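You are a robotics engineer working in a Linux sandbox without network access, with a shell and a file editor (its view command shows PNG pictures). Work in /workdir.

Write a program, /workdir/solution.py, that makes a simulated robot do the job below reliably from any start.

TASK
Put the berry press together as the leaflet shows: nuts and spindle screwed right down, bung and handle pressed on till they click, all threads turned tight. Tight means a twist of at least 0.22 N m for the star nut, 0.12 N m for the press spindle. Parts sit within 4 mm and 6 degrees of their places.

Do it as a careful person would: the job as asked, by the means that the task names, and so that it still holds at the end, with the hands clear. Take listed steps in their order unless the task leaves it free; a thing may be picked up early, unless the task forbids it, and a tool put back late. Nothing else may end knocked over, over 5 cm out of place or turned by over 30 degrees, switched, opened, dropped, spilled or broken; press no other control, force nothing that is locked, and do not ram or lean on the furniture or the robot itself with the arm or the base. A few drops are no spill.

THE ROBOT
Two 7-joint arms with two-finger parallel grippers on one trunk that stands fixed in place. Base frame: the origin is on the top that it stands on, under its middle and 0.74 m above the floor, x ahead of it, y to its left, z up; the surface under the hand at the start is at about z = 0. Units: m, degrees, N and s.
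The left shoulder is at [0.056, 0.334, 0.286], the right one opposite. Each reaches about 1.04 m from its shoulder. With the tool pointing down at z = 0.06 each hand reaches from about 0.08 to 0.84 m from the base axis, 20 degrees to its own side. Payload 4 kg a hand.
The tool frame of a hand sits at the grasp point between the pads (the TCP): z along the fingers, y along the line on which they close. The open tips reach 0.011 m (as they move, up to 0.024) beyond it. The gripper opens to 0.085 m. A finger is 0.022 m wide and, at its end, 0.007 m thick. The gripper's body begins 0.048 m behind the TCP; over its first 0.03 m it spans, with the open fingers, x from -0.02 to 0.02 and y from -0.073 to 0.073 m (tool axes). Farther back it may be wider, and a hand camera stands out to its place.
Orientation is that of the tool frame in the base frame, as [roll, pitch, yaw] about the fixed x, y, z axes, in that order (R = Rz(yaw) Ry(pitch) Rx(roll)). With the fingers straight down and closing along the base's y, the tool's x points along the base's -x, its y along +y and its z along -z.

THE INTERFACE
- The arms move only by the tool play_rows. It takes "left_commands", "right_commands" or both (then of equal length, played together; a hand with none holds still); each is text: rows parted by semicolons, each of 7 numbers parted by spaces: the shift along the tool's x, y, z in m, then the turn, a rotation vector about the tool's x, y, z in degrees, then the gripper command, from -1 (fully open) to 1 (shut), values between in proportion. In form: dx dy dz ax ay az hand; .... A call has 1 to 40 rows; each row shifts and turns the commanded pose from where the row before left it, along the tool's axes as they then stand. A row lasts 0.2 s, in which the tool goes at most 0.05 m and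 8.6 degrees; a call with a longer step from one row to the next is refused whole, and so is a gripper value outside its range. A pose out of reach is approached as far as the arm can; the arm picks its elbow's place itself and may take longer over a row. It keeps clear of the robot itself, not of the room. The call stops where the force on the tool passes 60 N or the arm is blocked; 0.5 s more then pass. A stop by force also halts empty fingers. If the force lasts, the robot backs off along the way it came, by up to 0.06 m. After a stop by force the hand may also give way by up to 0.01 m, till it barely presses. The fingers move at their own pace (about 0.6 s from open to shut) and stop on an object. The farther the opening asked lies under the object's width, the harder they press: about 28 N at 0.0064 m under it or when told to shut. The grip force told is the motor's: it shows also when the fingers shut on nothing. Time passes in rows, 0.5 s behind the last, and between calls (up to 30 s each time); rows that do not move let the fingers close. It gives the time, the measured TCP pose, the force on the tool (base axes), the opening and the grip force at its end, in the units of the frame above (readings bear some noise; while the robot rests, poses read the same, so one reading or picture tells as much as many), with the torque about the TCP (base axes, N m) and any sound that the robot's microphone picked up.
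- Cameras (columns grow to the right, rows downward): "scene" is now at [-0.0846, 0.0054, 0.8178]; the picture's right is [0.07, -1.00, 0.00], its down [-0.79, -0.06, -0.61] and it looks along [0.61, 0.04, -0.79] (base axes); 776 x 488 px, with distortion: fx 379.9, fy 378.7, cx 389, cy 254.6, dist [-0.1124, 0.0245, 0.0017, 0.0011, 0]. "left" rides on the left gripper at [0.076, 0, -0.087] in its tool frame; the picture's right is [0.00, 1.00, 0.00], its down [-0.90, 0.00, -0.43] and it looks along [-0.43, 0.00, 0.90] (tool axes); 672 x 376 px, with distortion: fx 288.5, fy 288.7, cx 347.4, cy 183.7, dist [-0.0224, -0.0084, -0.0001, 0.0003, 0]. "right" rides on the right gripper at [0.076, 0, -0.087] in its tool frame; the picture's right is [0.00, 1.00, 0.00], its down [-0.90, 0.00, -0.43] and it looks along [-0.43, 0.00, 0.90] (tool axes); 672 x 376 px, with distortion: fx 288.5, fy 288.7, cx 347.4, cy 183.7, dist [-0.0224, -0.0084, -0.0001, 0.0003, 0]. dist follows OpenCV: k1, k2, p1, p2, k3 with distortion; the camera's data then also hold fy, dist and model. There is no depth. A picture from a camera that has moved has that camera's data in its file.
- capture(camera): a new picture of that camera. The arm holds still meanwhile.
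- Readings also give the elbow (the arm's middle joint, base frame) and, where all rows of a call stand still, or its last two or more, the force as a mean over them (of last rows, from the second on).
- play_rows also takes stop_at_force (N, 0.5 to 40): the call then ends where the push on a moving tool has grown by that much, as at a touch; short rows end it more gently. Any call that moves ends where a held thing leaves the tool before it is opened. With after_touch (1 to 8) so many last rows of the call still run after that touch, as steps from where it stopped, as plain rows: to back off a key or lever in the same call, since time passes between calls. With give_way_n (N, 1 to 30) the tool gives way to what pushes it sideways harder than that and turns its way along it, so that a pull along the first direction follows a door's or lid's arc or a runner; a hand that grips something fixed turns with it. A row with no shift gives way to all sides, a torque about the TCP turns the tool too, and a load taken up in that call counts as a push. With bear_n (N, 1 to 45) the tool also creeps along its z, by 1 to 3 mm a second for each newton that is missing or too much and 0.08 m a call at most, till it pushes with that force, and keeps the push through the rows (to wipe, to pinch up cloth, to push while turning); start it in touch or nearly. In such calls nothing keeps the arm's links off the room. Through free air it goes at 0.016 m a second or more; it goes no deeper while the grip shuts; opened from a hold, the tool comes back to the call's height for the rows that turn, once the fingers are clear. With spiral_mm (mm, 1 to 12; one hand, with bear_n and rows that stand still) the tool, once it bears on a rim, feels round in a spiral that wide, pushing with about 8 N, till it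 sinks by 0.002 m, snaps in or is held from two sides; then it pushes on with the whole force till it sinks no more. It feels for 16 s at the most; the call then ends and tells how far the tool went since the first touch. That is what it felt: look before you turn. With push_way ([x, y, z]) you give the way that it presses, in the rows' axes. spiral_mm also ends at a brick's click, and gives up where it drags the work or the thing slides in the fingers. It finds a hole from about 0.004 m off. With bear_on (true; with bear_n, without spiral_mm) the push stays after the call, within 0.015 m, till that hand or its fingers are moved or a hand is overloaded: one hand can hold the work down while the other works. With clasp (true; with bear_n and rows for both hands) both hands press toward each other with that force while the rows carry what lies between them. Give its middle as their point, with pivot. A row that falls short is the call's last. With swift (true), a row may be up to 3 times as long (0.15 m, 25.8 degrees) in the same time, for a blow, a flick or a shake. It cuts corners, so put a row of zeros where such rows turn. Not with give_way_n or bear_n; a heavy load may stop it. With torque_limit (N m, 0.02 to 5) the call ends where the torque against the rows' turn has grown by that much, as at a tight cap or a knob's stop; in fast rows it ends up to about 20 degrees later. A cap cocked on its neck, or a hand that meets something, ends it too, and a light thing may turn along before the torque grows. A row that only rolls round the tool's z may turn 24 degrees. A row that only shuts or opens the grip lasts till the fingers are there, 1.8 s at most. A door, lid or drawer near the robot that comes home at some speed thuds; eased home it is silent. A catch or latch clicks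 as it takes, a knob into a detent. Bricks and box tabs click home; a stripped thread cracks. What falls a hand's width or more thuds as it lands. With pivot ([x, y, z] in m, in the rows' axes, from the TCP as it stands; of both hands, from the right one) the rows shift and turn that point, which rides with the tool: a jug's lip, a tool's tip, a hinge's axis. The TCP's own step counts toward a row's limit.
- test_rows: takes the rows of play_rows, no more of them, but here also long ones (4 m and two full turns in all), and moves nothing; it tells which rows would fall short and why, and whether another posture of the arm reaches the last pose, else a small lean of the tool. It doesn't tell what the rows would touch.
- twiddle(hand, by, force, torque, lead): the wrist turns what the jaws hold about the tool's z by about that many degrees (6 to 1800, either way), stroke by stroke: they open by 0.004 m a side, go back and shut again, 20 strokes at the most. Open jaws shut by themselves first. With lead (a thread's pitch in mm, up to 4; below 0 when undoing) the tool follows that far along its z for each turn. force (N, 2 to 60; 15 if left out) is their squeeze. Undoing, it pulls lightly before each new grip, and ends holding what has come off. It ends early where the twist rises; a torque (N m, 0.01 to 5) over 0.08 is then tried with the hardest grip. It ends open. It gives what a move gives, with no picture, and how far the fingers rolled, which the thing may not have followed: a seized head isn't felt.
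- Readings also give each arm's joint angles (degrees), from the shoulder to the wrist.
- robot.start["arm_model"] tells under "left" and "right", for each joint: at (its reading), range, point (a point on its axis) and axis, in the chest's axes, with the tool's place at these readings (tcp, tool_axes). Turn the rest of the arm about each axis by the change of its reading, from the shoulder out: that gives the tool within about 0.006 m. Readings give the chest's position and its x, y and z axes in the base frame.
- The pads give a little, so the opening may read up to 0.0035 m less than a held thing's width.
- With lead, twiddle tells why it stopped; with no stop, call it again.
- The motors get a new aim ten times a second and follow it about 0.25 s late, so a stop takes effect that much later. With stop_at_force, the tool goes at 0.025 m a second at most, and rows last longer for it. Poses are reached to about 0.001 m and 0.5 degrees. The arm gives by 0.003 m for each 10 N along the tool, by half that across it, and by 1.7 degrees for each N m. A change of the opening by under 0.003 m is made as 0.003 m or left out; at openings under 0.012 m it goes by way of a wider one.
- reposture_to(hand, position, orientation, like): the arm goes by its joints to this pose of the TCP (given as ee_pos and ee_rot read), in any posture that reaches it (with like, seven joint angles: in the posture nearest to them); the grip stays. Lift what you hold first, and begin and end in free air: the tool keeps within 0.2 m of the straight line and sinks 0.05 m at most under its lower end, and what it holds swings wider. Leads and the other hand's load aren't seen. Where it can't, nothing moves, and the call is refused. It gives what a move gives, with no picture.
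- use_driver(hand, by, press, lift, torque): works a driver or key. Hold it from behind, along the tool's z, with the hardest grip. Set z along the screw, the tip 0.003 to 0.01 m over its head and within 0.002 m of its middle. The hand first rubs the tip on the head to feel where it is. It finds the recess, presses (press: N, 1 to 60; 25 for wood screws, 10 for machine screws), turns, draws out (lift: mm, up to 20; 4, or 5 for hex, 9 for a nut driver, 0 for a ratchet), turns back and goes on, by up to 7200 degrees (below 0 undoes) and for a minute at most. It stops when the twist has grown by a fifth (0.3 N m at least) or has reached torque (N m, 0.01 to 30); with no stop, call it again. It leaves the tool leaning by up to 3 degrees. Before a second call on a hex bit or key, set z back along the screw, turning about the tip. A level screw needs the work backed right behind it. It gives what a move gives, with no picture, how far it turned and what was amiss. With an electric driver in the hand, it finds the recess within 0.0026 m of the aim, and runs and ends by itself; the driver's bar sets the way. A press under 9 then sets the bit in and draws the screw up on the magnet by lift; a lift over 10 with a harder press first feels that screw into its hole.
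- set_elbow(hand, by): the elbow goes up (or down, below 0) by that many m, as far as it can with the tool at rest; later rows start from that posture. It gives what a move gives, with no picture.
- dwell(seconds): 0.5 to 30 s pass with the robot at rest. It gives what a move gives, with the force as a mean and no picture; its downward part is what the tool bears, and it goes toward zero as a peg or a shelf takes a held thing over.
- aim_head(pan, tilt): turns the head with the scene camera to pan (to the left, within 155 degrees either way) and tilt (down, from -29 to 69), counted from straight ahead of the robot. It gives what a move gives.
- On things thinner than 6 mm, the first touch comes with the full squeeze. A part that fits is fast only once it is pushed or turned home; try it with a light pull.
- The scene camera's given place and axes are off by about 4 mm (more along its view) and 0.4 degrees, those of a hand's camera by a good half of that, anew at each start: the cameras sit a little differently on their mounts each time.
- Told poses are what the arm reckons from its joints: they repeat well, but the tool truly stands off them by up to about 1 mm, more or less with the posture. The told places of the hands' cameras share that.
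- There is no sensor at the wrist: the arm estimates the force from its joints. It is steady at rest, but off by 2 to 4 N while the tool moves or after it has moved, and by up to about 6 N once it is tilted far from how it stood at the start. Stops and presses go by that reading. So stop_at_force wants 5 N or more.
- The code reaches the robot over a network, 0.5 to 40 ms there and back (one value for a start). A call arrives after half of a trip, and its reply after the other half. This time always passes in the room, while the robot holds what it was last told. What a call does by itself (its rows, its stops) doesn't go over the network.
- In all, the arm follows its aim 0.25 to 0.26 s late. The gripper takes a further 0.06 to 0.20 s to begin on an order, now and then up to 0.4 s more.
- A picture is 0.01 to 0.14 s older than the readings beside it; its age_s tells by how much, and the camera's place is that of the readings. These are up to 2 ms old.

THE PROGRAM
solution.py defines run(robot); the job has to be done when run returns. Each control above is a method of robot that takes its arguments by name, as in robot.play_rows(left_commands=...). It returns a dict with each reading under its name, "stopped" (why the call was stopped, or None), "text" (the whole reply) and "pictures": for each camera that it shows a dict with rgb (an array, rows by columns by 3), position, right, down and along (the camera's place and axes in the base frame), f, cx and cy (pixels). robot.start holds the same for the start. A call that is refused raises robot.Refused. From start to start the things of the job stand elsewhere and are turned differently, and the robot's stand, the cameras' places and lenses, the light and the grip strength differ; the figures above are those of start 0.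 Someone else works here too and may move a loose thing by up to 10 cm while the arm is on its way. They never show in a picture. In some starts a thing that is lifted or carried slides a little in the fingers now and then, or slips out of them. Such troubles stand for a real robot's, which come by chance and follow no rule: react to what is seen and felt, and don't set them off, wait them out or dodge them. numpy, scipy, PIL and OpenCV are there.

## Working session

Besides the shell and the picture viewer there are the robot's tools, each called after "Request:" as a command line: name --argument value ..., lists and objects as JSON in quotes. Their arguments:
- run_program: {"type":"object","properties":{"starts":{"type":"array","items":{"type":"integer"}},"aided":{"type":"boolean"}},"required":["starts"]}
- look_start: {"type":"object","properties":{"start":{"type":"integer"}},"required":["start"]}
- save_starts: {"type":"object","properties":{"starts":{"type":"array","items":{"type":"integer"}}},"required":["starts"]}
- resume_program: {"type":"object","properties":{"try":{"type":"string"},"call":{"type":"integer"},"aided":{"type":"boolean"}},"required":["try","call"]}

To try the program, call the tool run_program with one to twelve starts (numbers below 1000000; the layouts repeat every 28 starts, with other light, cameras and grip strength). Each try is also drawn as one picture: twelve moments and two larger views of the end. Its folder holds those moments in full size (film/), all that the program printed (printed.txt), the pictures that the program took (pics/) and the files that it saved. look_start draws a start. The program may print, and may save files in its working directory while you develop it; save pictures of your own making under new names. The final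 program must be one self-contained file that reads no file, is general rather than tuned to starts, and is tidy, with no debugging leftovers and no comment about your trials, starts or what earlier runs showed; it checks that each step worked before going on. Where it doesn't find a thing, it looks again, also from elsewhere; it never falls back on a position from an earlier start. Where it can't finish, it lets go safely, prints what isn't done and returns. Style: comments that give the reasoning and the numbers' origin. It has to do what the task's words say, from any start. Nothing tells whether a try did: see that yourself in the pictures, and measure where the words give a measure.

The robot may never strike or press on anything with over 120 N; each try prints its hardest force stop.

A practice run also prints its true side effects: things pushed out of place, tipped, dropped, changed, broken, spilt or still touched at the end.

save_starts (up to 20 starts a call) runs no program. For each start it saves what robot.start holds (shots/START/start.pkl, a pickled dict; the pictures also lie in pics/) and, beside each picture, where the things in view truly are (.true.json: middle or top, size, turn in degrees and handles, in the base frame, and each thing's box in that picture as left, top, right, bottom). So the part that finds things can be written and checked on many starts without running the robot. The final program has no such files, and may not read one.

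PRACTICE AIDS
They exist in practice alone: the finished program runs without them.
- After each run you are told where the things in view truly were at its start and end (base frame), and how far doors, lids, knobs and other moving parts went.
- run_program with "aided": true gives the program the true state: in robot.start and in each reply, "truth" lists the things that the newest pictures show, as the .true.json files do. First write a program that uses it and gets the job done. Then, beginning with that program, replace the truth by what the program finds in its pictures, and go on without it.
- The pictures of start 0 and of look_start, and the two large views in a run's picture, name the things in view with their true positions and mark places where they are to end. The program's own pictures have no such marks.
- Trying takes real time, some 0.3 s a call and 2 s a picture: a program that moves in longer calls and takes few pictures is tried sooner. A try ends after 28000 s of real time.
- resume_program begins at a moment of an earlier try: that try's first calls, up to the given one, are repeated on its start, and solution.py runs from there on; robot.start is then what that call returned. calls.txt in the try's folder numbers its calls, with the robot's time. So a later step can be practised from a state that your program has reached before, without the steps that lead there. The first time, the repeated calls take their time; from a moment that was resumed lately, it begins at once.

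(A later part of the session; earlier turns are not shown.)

Request:
run_program --starts '[814,844,873,902,932,961]' --aided true

```text
start 814: the program ran to its end; ended at 1398 s after 487 calls; force stops 0; side effects: none; picture: runs/041_start814/film.png
truly, at the start (base frame, m): berry press base middle [0.443, 0.025, 0.089], turned -88.0 degrees; drain plate middle [0.638, -0.188, 0.024], turned 117.0 degrees; press basket middle [0.65, -0.343, 0.052], turned -177.0 degrees; wooden ram middle [0.412, -0.255, 0.055], turned -50.0 degrees; press yoke middle [0.54, 0.298, 0.02], turned 89.0 degrees; spacer sleeve middle [0.436, 0.223, 0.075], turned 87.0 degrees; spacer sleeve middle [0.44, 0.293, 0.075], turned 87.0 degrees; star nut middle [0.636, 0.213, 0.02], turned 87.0 degrees; star nut middle [0.599, 0.302, 0.02], turned -150.0 degrees; press spindle middle [0.407, 0.434, 0.021], turned 24.0 degrees; press handle middle [0.58, 0.482, 0.02], turned 103.0 degrees; outlet bung middle [0.615, 0.39, 0.018], turned -98.0 degrees; berry press leaflet middle [0.2, -0.019, 0.133], turned 85.0 degrees; press fittings board middle [0.542, 0.328, 0.02], turned 87.0 degrees; press parts board middle [0.541, -0.276, 0.005], turned 90.0 degrees
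truly, at the end (base frame, m): berry press base middle [0.443, 0.026, 0.089], turned -88.0 degrees; drain plate middle [0.461, 0.028, 0.037], turned 147.0 degrees; press basket middle [0.461, 0.026, 0.071], turned -144.0 degrees; wooden ram middle [0.461, 0.026, 0.098], turned -28.0 degrees; press yoke middle [0.462, 0.027, 0.161], turned 92.0 degrees; spacer sleeve middle [0.457, 0.111, 0.084], turned 86.0 degrees; spacer sleeve middle [0.465, -0.059, 0.084], turned 94.0 degrees; star nut middle [0.465, -0.059, 0.177], turned 68.0 degrees; star nut middle [0.458, 0.111, 0.177], turned -177.0 degrees; press spindle middle [0.462, 0.027, 0.19], turned -170.0 degrees; press handle middle [0.462, 0.027, 0.234], turned 92.0 degrees; outlet bung middle [0.385, 0.023, 0.046], turned 108.0 degrees; citrus press lever middle [0.19, 0.702, 0.386], turned to 80.0 degrees (shut 80.0, open 0.0)
truly, parts that move: citrus press lever turns from 80 (shut) to 0 (open) degrees: 80 at the start, 80 to 80 on the way, 80 at the end
The yoke: it has left the fingers.
The star nut: it has left the fingers.
The press is put together.

start 844: the program ran to its end; ended at 1468 s after 517 calls; force stops 0; side effects: none; picture: runs/041_start844/film.png
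truly, at the start (base frame, m): berry press base middle [0.473, -0.007, 0.089], turned -50.0 degrees; drain plate middle [0.294, -0.116, 0.024], turned 132.0 degrees; press basket middle [0.315, -0.351, 0.052], turned 57.0 degrees; wooden ram middle [0.146, -0.177, 0.055], turned -95.0 degrees; press yoke middle [0.659, 0.215, 0.02], turned 41.0 degrees; spacer sleeve middle [0.534, 0.242, 0.075], turned 39.0 degrees; spacer sleeve middle [0.589, 0.286, 0.075], turned 39.0 degrees; star nut middle [0.66, 0.087, 0.02], turned 39.0 degrees; star nut middle [0.716, 0.169, 0.02], turned -95.0 degrees; press spindle middle [0.611, 0.363, 0.018], turned 159.0 degrees; press handle middle [0.813, 0.276, 0.021], turned 44.0 degrees; outlet bung middle [0.818, 0.203, 0.018], turned -127.0 degrees; press fittings board middle [0.683, 0.234, 0.02], turned 39.0 degrees; press parts board middle [0.264, -0.205, 0.005], turned 46.0 degrees; berry press leaflet middle [0.243, 0.237, 0.133], turned 46.0 degrees; citrus press lever middle [0.702, 0.715, 0.386], turned to 80.0 degrees (shut 80.0, open 0.0)
truly, at the end (base frame, m): berry press base middle [0.473, -0.007, 0.089], turned -50.0 degrees; drain plate middle [0.489, 0.005, 0.037], turned 160.0 degrees; press basket middle [0.488, 0.006, 0.071], turned 16.0 degrees; wooden ram middle [0.488, 0.004, 0.098], turned -54.0 degrees; press yoke middle [0.487, 0.005, 0.161], turned 130.0 degrees; spacer sleeve middle [0.542, -0.06, 0.084], turned 19.0 degrees; spacer sleeve middle [0.432, 0.07, 0.084], turned 1.0 degrees; star nut middle [0.432, 0.07, 0.177], turned -20.0 degrees; star nut middle [0.542, -0.06, 0.177], turned -136.0 degrees; press spindle middle [0.487, 0.005, 0.19], turned -172.0 degrees; press handle middle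 [0.487, 0.005, 0.234], turned -50.0 degrees; outlet bung middle [0.429, -0.045, 0.046], turned 156.0 degrees; citrus press lever middle [0.702, 0.715, 0.386], turned to 80.0 degrees (shut 80.0, open 0.0)
truly, parts that move: citrus press lever turns from 80 (shut) to 0 (open) degrees: 80 at the start, 80 to 80 on the way, 80 at the end
The bung: the fingers have closed to 0 mm, not 12.
The bung: it doesn't lie as it was seen before.
The spindle: it has slid in the fingers.
The press is put together.

start 873: the program ran to its end; ended at 1401 s after 478 calls; force stops 0; side effects: none; picture: runs/041_start873/film.png
truly, at the start (base frame, m): berry press base middle [0.533, 0.077, 0.089], turned -22.0 degrees; drain plate middle [0.44, -0.159, 0.024], turned 141.0 degrees; press basket middle [0.333, -0.247, 0.052], turned 49.0 degrees; wooden ram middle [0.271, -0.074, 0.055], turned 124.0 degrees; press yoke middle [0.746, 0.273, 0.02], turned 45.0 degrees; spacer sleeve middle [0.619, 0.291, 0.075], turned 43.0 degrees; spacer sleeve middle [0.67, 0.339, 0.075], turned 43.0 degrees; star nut middle [0.744, 0.166, 0.02], turned 104.0 degrees; star nut middle [0.788, 0.216, 0.02], turned 42.0 degrees; press spindle middle [0.738, 0.414, 0.021], turned -30.0 degrees; press handle middle [0.854, 0.375, 0.021], turned 133.0 degrees; outlet bung middle [0.842, 0.235, 0.018], turned 104.0 degrees; berry press leaflet middle [0.29, 0.231, 0.133], turned 53.0 degrees; press parts board middle [0.336, -0.151, 0.005], turned 49.0 degrees; press fittings board middle [0.768, 0.294, 0.02], turned 43.0 degrees
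truly, at the end (base frame, m): berry press base middle [0.533, 0.077, 0.089], turned -22.0 degrees; drain plate middle [0.541, 0.095, 0.037], turned 138.0 degrees; press basket middle [0.541, 0.095, 0.071], turned 55.0 degrees; wooden ram middle [0.54, 0.094, 0.098], turned 162.0 degrees; press yoke middle [0.54, 0.095, 0.161], turned -22.0 degrees; spacer sleeve middle [0.619, 0.063, 0.084], turned 22.0 degrees; spacer sleeve middle [0.462, 0.127, 0.084], turned 11.0 degrees; star nut middle [0.619, 0.062, 0.177], turned 72.0 degrees; star nut middle [0.461, 0.126, 0.177], turned 73.0 degrees; press spindle middle [0.54, 0.095, 0.19], turned 87.0 degrees; press handle middle [0.54, 0.095, 0.234], turned 158.0 degrees; outlet bung middle [0.511, 0.023, 0.046], turned 149.0 degrees
truly, parts that move: citrus press lever turns from 80 (shut) to 0 (open) degrees: 80 at the start, 80 to 80 on the way, 80 at the end
The spindle: it doesn't lie as it was seen before.
The press is put together.

start 902: the program ran to its end; ended at 1403 s after 492 calls; force stops 0; side effects: none; picture: runs/041_start902/film.png
truly, at the start (base frame, m): berry press base middle [0.437, 0.02, 0.089], turned 137.0 degrees; drain plate middle [0.413, -0.241, 0.024], turned 180.0 degrees; press basket middle [0.296, -0.363, 0.052], turned 119.0 degrees; wooden ram middle [0.212, -0.076, 0.055], turned -66.0 degrees; press yoke middle [0.658, 0.184, 0.02], turned 47.0 degrees; spacer sleeve middle [0.53, 0.198, 0.075], turned 45.0 degrees; spacer sleeve middle [0.58, 0.247, 0.075], turned 45.0 degrees; star nut middle [0.672, 0.056, 0.02], turned 45.0 degrees; star nut middle [0.725, 0.109, 0.02], turned 45.0 degrees; press spindle middle [0.507, 0.374, 0.012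], turned 168.0 degrees; press handle middle [0.857, 0.31, 0.012], turned 118.0 degrees; outlet bung middle [0.792, 0.19, 0.018], turned -110.0 degrees; berry press leaflet middle [0.281, 0.255, 0.133], turned 47.0 degrees; press parts board middle [0.262, -0.212, 0.005], turned 45.0 degrees; press fittings board middle [0.679, 0.205, 0.02], turned 45.0 degrees
truly, at the end (base frame, m): berry press base middle [0.437, 0.02, 0.089], turned 137.0 degrees; drain plate middle [0.424, 0.007, 0.037], turned 174.0 degrees; press basket middle [0.424, 0.007, 0.071], turned -150.0 degrees; wooden ram middle [0.424, 0.007, 0.098], turned -40.0 degrees; press yoke middle [0.424, 0.007, 0.161], turned 137.0 degrees; spacer sleeve middle [0.487, -0.05, 0.084], turned 18.0 degrees; spacer sleeve middle [0.362, 0.064, 0.084], turned 8.0 degrees; star nut middle [0.487, -0.051, 0.177], turned -6.0 degrees; star nut middle [0.362, 0.064, 0.177], turned -12.0 degrees; press spindle middle [0.424, 0.007, 0.19], turned 133.0 degrees; press handle middle [0.424, 0.007, 0.234], turned -43.0 degrees; citrus press lever middle [0.702, 0.715, 0.386], turned to 80.0 degrees (shut 80.0, open 0.0)
truly, parts that move: citrus press lever turns from 80 (shut) to 0 (open) degrees: 80 at the start, 80 to 80 on the way, 80 at the end
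The handle: it doesn't go in.
The press is put together.

start 932: the program ran to its end; ended at 1508 s after 546 calls; force stops 0; side effects: none; picture: runs/041_start932/film.png
truly, at the start (base frame, m): berry press base middle [0.505, 0.101, 0.089], turned 47.0 degrees; drain plate middle [0.479, -0.171, 0.024], turned -90.0 degrees; press basket middle [0.322, -0.237, 0.052], turned 45.0 degrees; wooden ram middle [0.203, -0.105, 0.055], turned 129.0 degrees; press yoke middle [0.718, 0.27, 0.02], turned 46.0 degrees; spacer sleeve middle [0.591, 0.286, 0.075], turned 44.0 degrees; spacer sleeve middle [0.641, 0.335, 0.075], turned 44.0 degrees; star nut middle [0.784, 0.092, 0.011], turned -170.0 degrees; star nut middle [0.779, 0.238, 0.02], turned 6.0 degrees; press spindle middle [0.678, 0.402, 0.021], turned 50.0 degrees; press handle middle [0.819, 0.4, 0.021], turned 100.0 degrees; outlet bung middle [0.835, 0.3, 0.018], turned -83.0 degrees; press parts board middle [0.332, -0.141, 0.005], turned 45.0 degrees; berry press leaflet middle [0.279, 0.204, 0.133], turned 47.0 degrees
truly, at the end (base frame, m): berry press base middle [0.505, 0.101, 0.089], turned 47.0 degrees; drain plate middle [0.491, 0.114, 0.037], turned -45.0 degrees; press basket middle [0.492, 0.114, 0.071], turned 84.0 degrees; wooden ram middle [0.491, 0.114, 0.098], turned 176.0 degrees; press yoke middle [0.492, 0.114, 0.161], turned 47.0 degrees; spacer sleeve middle [0.434, 0.051, 0.084], turned 13.0 degrees; spacer sleeve middle [0.549, 0.176, 0.084], turned 23.0 degrees; star nut middle [0.433, 0.051, 0.177], turned 137.0 degrees; star nut middle [0.549, 0.176, 0.177], turned 20.0 degrees; press spindle middle [0.492, 0.114, 0.19], turned -5.0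 degrees; press handle middle [0.492, 0.114, 0.234], turned 48.0 degrees; outlet bung middle [0.547, 0.061, 0.046], turned 15.0 degrees
truly, parts that move: citrus press lever turns from 80 (shut) to 0 (open) degrees: 80 at the start, 80 to 80 on the way, 80 at the end
The bung: the fingers have closed to 0 mm, not 12.
The press is put together.

start 961: the program ran to its end; ended at 1686 s after 612 calls; force stops 0; side effects: none; picture: runs/041_start961/film.png
truly, at the start (base frame, m): berry press base middle [0.548, 0.062, 0.089], turned 124.0 degrees; drain plate middle [0.487, -0.179, 0.024], turned -37.0 degrees; press basket middle [0.287, -0.209, 0.052], turned 21.0 degrees; wooden ram middle [0.319, -0.046, 0.055], turned -146.0 degrees; press yoke middle [0.744, 0.256, 0.02], turned 50.0 degrees; spacer sleeve middle [0.616, 0.263, 0.075], turned 48.0 degrees; spacer sleeve middle [0.663, 0.316, 0.075], turned 48.0 degrees; star nut middle [0.766, 0.13, 0.02], turned 48.0 degrees; star nut middle [0.785, 0.221, 0.02], turned -159.0 degrees; press spindle middle [0.731, 0.402, 0.021], turned -32.0 degrees; press handle middle [0.825, 0.413, 0.021], turned 29.0 degrees; outlet bung middle [0.878, 0.292, 0.018], turned -43.0 degrees; press parts board middle [0.332, -0.141, 0.005], turned 45.0 degrees; berry press leaflet middle [0.246, 0.182, 0.133], turned 47.0 degrees
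truly, at the end (base frame, m): berry press base middle [0.548, 0.062, 0.089], turned 124.0 degrees; drain plate middle [0.532, 0.051, 0.037], turned -16.0 degrees; press basket middle [0.531, 0.051, 0.071], turned 45.0 degrees; wooden ram middle [0.53, 0.05, 0.098], turned -117.0 degrees; press yoke middle [0.533, 0.051, 0.161], turned -56.0 degrees; spacer sleeve middle [0.485, 0.122, 0.084], turned 44.0 degrees; spacer sleeve middle [0.581, -0.019, 0.084], turned 32.0 degrees; star nut middle [0.581, -0.019, 0.177], turned -41.0 degrees; star nut middle [0.485, 0.121, 0.177], turned 161.0 degrees; press spindle middle [0.533, 0.051, 0.19], turned 179.0 degrees; press handle middle [0.533, 0.051, 0.234], turned 126.0 degrees
truly, parts that move: citrus press lever turns from 80 (shut) to 0 (open) degrees: 80 at the start, 80 to 80 on the way, 80 at the end
The ram: it has slid in the fingers.
The sleeve: it doesn't go in.
The sleeve: it has slid in the fingers.
The star nut: the fingers have closed to 0 mm, not 32.
The spindle: it doesn't lie as it was seen before.
The handle: it has left the fingers.
The handle: it has slid in the fingers.
The handle: it has slid in the fingers.
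The press is put together.
```

```bash
cd /workdir && ls && cat mk.sh && wc -l src/*.py solution.py && diff -rq src dev/src_040; sed -n '/ATTEMPT handle/,/DONE handle/p' runs/041_start902/log.txt | cut -c1-170 | head -60
```

```text
dev
mk.sh
pics
runs
shots
solution.py
src
start0
tmp
#!/bin/bash
cd /workdir; if [ "$1" = final ]; then cat src/s*.py > solution.py; else cat src/s*.py dev/hook.py > solution.py; fi
python -c "import ast;ast.parse(open('solution.py').read())"; wc -l solution.py
   217 src/s1_geometry.py
   118 src/s2_parts.py
   115 src/s3_arm.py
   280 src/s4_vision.py
   409 src/s5_hand.py
   119 src/s6_find.py
   257 src/s7_plans.py
   443 src/s8_job.py
  2087 solution.py
  4045 total
[  1252 #406 c 126] ATTEMPT handle
[  1252 #406 c 137]   pick handle ('left', 24, array([  0. ,  10.1, -15.4]), array([ 0. , -0.5,  0.9]), 'lean', 30)
[  1275 #413 c 137]   search handle r0.01 n1 -> 1.12 mid [857.7 310.6  11. ] tilt 180 err [ 0.7  0.6 -1. ]
[  1275 #413 c 137]   confirm handle 1.15 d [ 0.1  0.7 -0.1] r [-0.   0.1 -0.1] mid [857.8 310.6  10.5] tilt 180 err [ 0.8  0.6 -1.5]
[  1281 #416 c 137]   closed left 24.1 of 24
[  1285 #419 c 137]   held handle 0.91  vs grip d [-0.1  0.  -0.1] r [-0.2  0.3  0.2] mid [858.5 310.4  69.7] tilt 180 err [ 0.5  0.4 -1.3]
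[  1285 #419 c 139]   pass_over
[  1293 #424 c 139]   held handle 1.11  vs grip d [-0.2  0.1 -0.1] r [-0.3  0.6  0.1] mid [625.1  59.3 307.7] tilt 88 err [-0.9 -1.7 -0.3]
[  1307 #433 c 140]   HELD2 handle 0.74 vs grip d [-0.9  0.   0.5] r [-0.2  0.6  0.1] mid [624.3  58.9 307.9] tilt 88 err [-1.7 -2.1 -0.1]
[  1312 #436 c 140]   closed right 24.1 of 24
[  1321 #442 c 140]   held handle 0.98  vs grip d [0.2 0.1 0.2] r [-0.1  1.8 -0.3] mid [623.1  61.  307.8] tilt 87 err [-1.9 -1.  -1.2]
[  1332 #448 c 140]   held handle 0.89  vs grip d [-0.6 -0.  -0.4] r [-0.1  3.5 -0.6] mid [423.4   6.7 267.4] tilt 2 err [ 1.4 -1.3  2.4]
[  1332 #448 c 141]   press 0.73 d [ 1.  -0.8  0. ] r [-0. -0.  0.] at [425.    5.8  -1.1]
[  1336 #451 c 141]   held handle 1.01  vs grip d [-0.8 -0.  -0.6] r [-0.1  4.1 -0.7] mid [425.4   6.5 259.5] tilt 1 err [ 1.4 -0.5  2.5]
[  1336 #451 c 142]   press 0.78 d [0.1 0.1 0. ] r [-0. -0. -0.] at [425.1   5.9  -1.1]
[  1340 #453 c 142]     play_rows {'stop_at_force': 7} ['stopped in row 13 (right hand): the force on the'] p [425.9   4.7 254.9] F [ 1.1 -0.8  0.5] gap 24.1
[  1341 #454 c 142]     play_rows {'bear_n': 12} [] p [425.9   4.8 254.4] F [ 0.4 -2.3 11.1] gap 24.1
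[  1342 #455 c 142]     play_rows {'bear_n': 16} [] p [426.    4.6 254.1] F [ 0.2 -1.4 13.8] gap 24.1
[  1343 #456 c 142]     play_rows {'bear_n': 4} [] p [426.1   4.7 254.2] F [-0.4 -1.8  6.4] gap 24.1
[  1360 #457 c 142]     play_rows {'bear_n': 8, 'spiral_mm': 4} [] p [426.5   5.1 254.3] F [-1.5 -2.1  8. ] gap 24.1
[  1361 #458 c 142]     play_rows {'bear_n': 12} [] p [426.5   5.  254.3] F [-1.7 -2.4 11.3] gap 24.1
[  1362 #459 c 142]     play_rows {'bear_n': 16} [] p [426.5   5.1 254.2] F [-2.4 -2.8 14.4] gap 24.1
[  1362 #460 c 142]     play_rows {'bear_n': 4} [] p [426.5   5.  254.3] F [-0.8 -1.2  4.6] gap 24.1
[  1362 #460 c 142] TROUBLE in insert : it doesn't go in
[  1364 #461 c 142] ATTEMPT handle
[  1371 #467 c 143]   HELD2 handle 0.95 vs grip d [-2.1 -0.1  1.9] r [-0.1  4.1 -0.7] mid [424.6   7.5 263.6] tilt 0 err [-0.4  0.5 -0.4]
[  1379 #473 c 143]   held handle 0.97  vs grip d [-2.1 -0.1  1.9] r [-0.1  6.  -0.9] mid [425.1   6.2 267.3] tilt 2 err [0.1 0.2 0.3]
[  1379 #473 c 144]   press 0.80 d [0.  0.2 0. ] r [-0.  -0.  -0.1] at [425.1   6.1  -1. ]
[  1382 #476 c 144]   held handle 0.97  vs grip d [-2.2 -0.1  1.9] r [-0.2  6.4 -0.9] mid [424.8   5.8 258.3] tilt 1 err [-0.2 -0.2 -0.7]
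[  1382 #476 c 145]   press 0.82 d [-0.  0.  0.] r [-0.  -0.   0.1] at [425.    6.2  -1. ]
[  1387 #478 c 145]     play_rows {'stop_at_force': 7} ['stopped in row 16 (right hand): the force on the'] p [427.5   3.8 254.1] F [-1.9 -1.3  0.3] gap 24.1
[  1388 #479 c 145]     play_rows {'bear_n': 12} [] p [427.6   4.  253.9] F [-3.6 -3.1 11.4] gap 24.1
[  1389 #480 c 145]     play_rows {'bear_n': 16} [] p [427.5   3.8 253.8] F [-2.9 -0.5 13.8] gap 24.1
[  1390 #481 c 145]     play_rows {'bear_n': 4} [] p [427.7   4.  253.9] F [-4.2 -2.2  6.9] gap 24.1
[  1390 #481 c 145]   inserted off 0.6 -1.2 0.0 cost 45
[  1390 #481 c 145]   press_home
[  1391 #482 c 145]     play_rows {'bear_n': 12} [] p [427.7   4.  253.9] F [-5.2 -3.3 11.8] gap 24.1
[  1392 #483 c 145]     play_rows {'bear_n': 16} [] p [427.6   3.9 253.8] F [-3.5 -2.1 14. ] gap 24.1
[  1393 #484 c 145]     play_rows {'bear_n': 20} [] p [427.6   4.  253.7] F [-4.1 -3.2 18.9] gap 24.1
[  1394 #485 c 145]     play_rows {'bear_n': 24} ['heard: snap'] p [427.1   4.  253.1] F [-6.3 -2.8 21.3] gap 24.1
[  1394 #486 c 145]     play_rows {'bear_n': 4} [] p [427.1   4.1 253.1] F [-4.2 -3.1  6.3] gap 24.1
[  1399 #490 c 145]   seated handle n1 0.84 off 0.2 0.3 0.3 mid [424.9   6.3 231.3] tilt 0 err [ 0.9 -0.7 -2.7]
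[  1399 #490 c 145] DONE handle
```

```bash
cd /workdir && grep -n -i "doesn't go in" -B22 -A6 runs/041_start961/log.txt | cut -c1-170 | head -70
```

```text
114-[   459 #233 c 106]   confirm sleeve 1.20 d [-0.1 -0.3 -0.1] r [-0.   0.3 -0.1] mid [616.  263.6  73.8] tilt 0 err [ 0.   0.6 -1.2]
115-[   464 #236 c 106]   closed left 18.5 of 19
116-[   468 #239 c 106]   held sleeve 1.14  vs grip d [-0.2  0.  -0.2] r [-0.1  0.5  0. ] mid [616.3 263.8 133. ] tilt 0 err [-0.7 -0.2 -2. ]
117-[   472 #243 c 106]   held sleeve 1.01  vs grip d [-0.3  0.  -0.2] r [-0.   0.5  0. ] mid [484.8 121.5 262.4] tilt 0 err [-0.2  0.5 -2.6]
118-[   472 #243 c 106]   press 0.79 d [-0.8  0.1 -0. ] r [-0.  -0.  -0.2] at [532.1  51.6  -0.8]
119-[   474 #246 c 106]   held sleeve 0.98  vs grip d [-0.3  0.  -0.2] r [-0.   0.4  0. ] mid [484.3 121.8 254.1] tilt 0 err [-0.7  0.8 -2.9]
120-[   474 #246 c 106]   press 0.78 d [-0.  -0.2 -0. ] r [-0.  -0.  -0.1] at [532.1  51.5  -0.8]
121-[   494 #250 c 106]   inserted off 0.5 -1.3 0.2 cost 59
122-[   498 #254 c 106]   seated sleeve n1 1.06 off 0.9 -0.4 0.4 mid [484.7 122.4  82.8] tilt 0 err [-0.3  0.4 -1.2]
123-[   498 #254 c 107] DONE sleeve
124-[   498 #254 c 107] ATTEMPT sleeve
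125-[   498 #254 c 113]   pick sleeve ('left', 19, array([  2.8,   0. , 136.5]), array([-0.3,  0. , -1. ]), 'lean', 15)
126-[   510 #258 c 114]   search sleeve r0.01 n1 -> 0.98 mid [663.4 316.1  74. ] tilt 0 err [ 0.4  0.1 -1. ]
127-[   510 #258 c 114]   confirm sleeve 1.00 d [0.3 0.4 0. ] r [ 0.2  0.2 -0.1] mid [663.1 316.3  73.9] tilt 0 err [ 0.1  0.3 -1.1]
128-[   516 #261 c 114]   closed left 18.9 of 19
129-[   520 #264 c 114]   held sleeve 0.59  vs grip d [0.3 0.1 0.2] r [-0.5  0.  -0.1] mid [664.1 315.7 132.8] tilt 1 err [ 0.1  0.7 10.8]
130-[   524 #268 c 114]   held sleeve 0.47  vs grip d [0.6 0.2 0.5] r [-0.6  0.7 -0.2] mid [581.  -19.4 262.5] tilt 1 err [ 1.  -0.4 10.5]
131-[   524 #268 c 114]   press 0.97 d [ 1.  -0.1  0. ] r [-0.  -0.   0.3] at [533.1  51.3  -0.8]
132-[   526 #271 c 114]   held sleeve 0.44  vs grip d [0.5 0.3 0.4] r [-0.6  0.9 -0.1] mid [580.7 -19.6 254.1] tilt 1 err [ 0.7 -0.6 10.1]
133-[   526 #271 c 114]   press 0.96 d [-0. -0.  0.] r [-0. -0.  0.] at [533.1  51.3  -0.8]
134-[   546 #275 c 115]     play_rows {'stop_at_force': 7} ['stopped in row 6 (left hand): the force on the t'] p [578.6 -16.2 165.3] F [ 0.2 -0.1  1.6] gap 17.5
135-[   563 #276 c 115]     play_rows {'bear_n': 8, 'spiral_mm': 4} [] p [578.7 -16.9 164.2] F [3.1 1.4 4.2] gap 17.5
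136:[   563 #276 c 115] TROUBLE in insert : it doesn't go in
137-[   570 #277 c 115] ATTEMPT sleeve
138-[   586 #287 c 115]   HELD2 sleeve 0.69 vs grip d [-1.7 -0.1  9.4] r [-0.3  1.2 -0.2] mid [582.4 -16.9 252.9] tilt 1 err [ 0.4  0.1 -0.1]
139-[   606 #294 c 116] TROUBLE in attempt : it has slid in the fingers
140-[   607 #295 c 116] ATTEMPT sleeve
141-[   608 #297 c 116]   held sleeve 0.81  vs grip d [-1.7 -0.1  9.3] r [-0.1  1.8 -0.2] mid [583.2 -16.6 263.1] tilt 0 err [1.2 0.4 0.1]
142-[   611 #301 c 116]   held sleeve 0.88  vs grip d [-1.7 -0.   9.3] r [-0.2  1.5 -0.2] mid [581.4 -18.4 262.9] tilt 0 err [ 0.4  0.6 -0.1]
```

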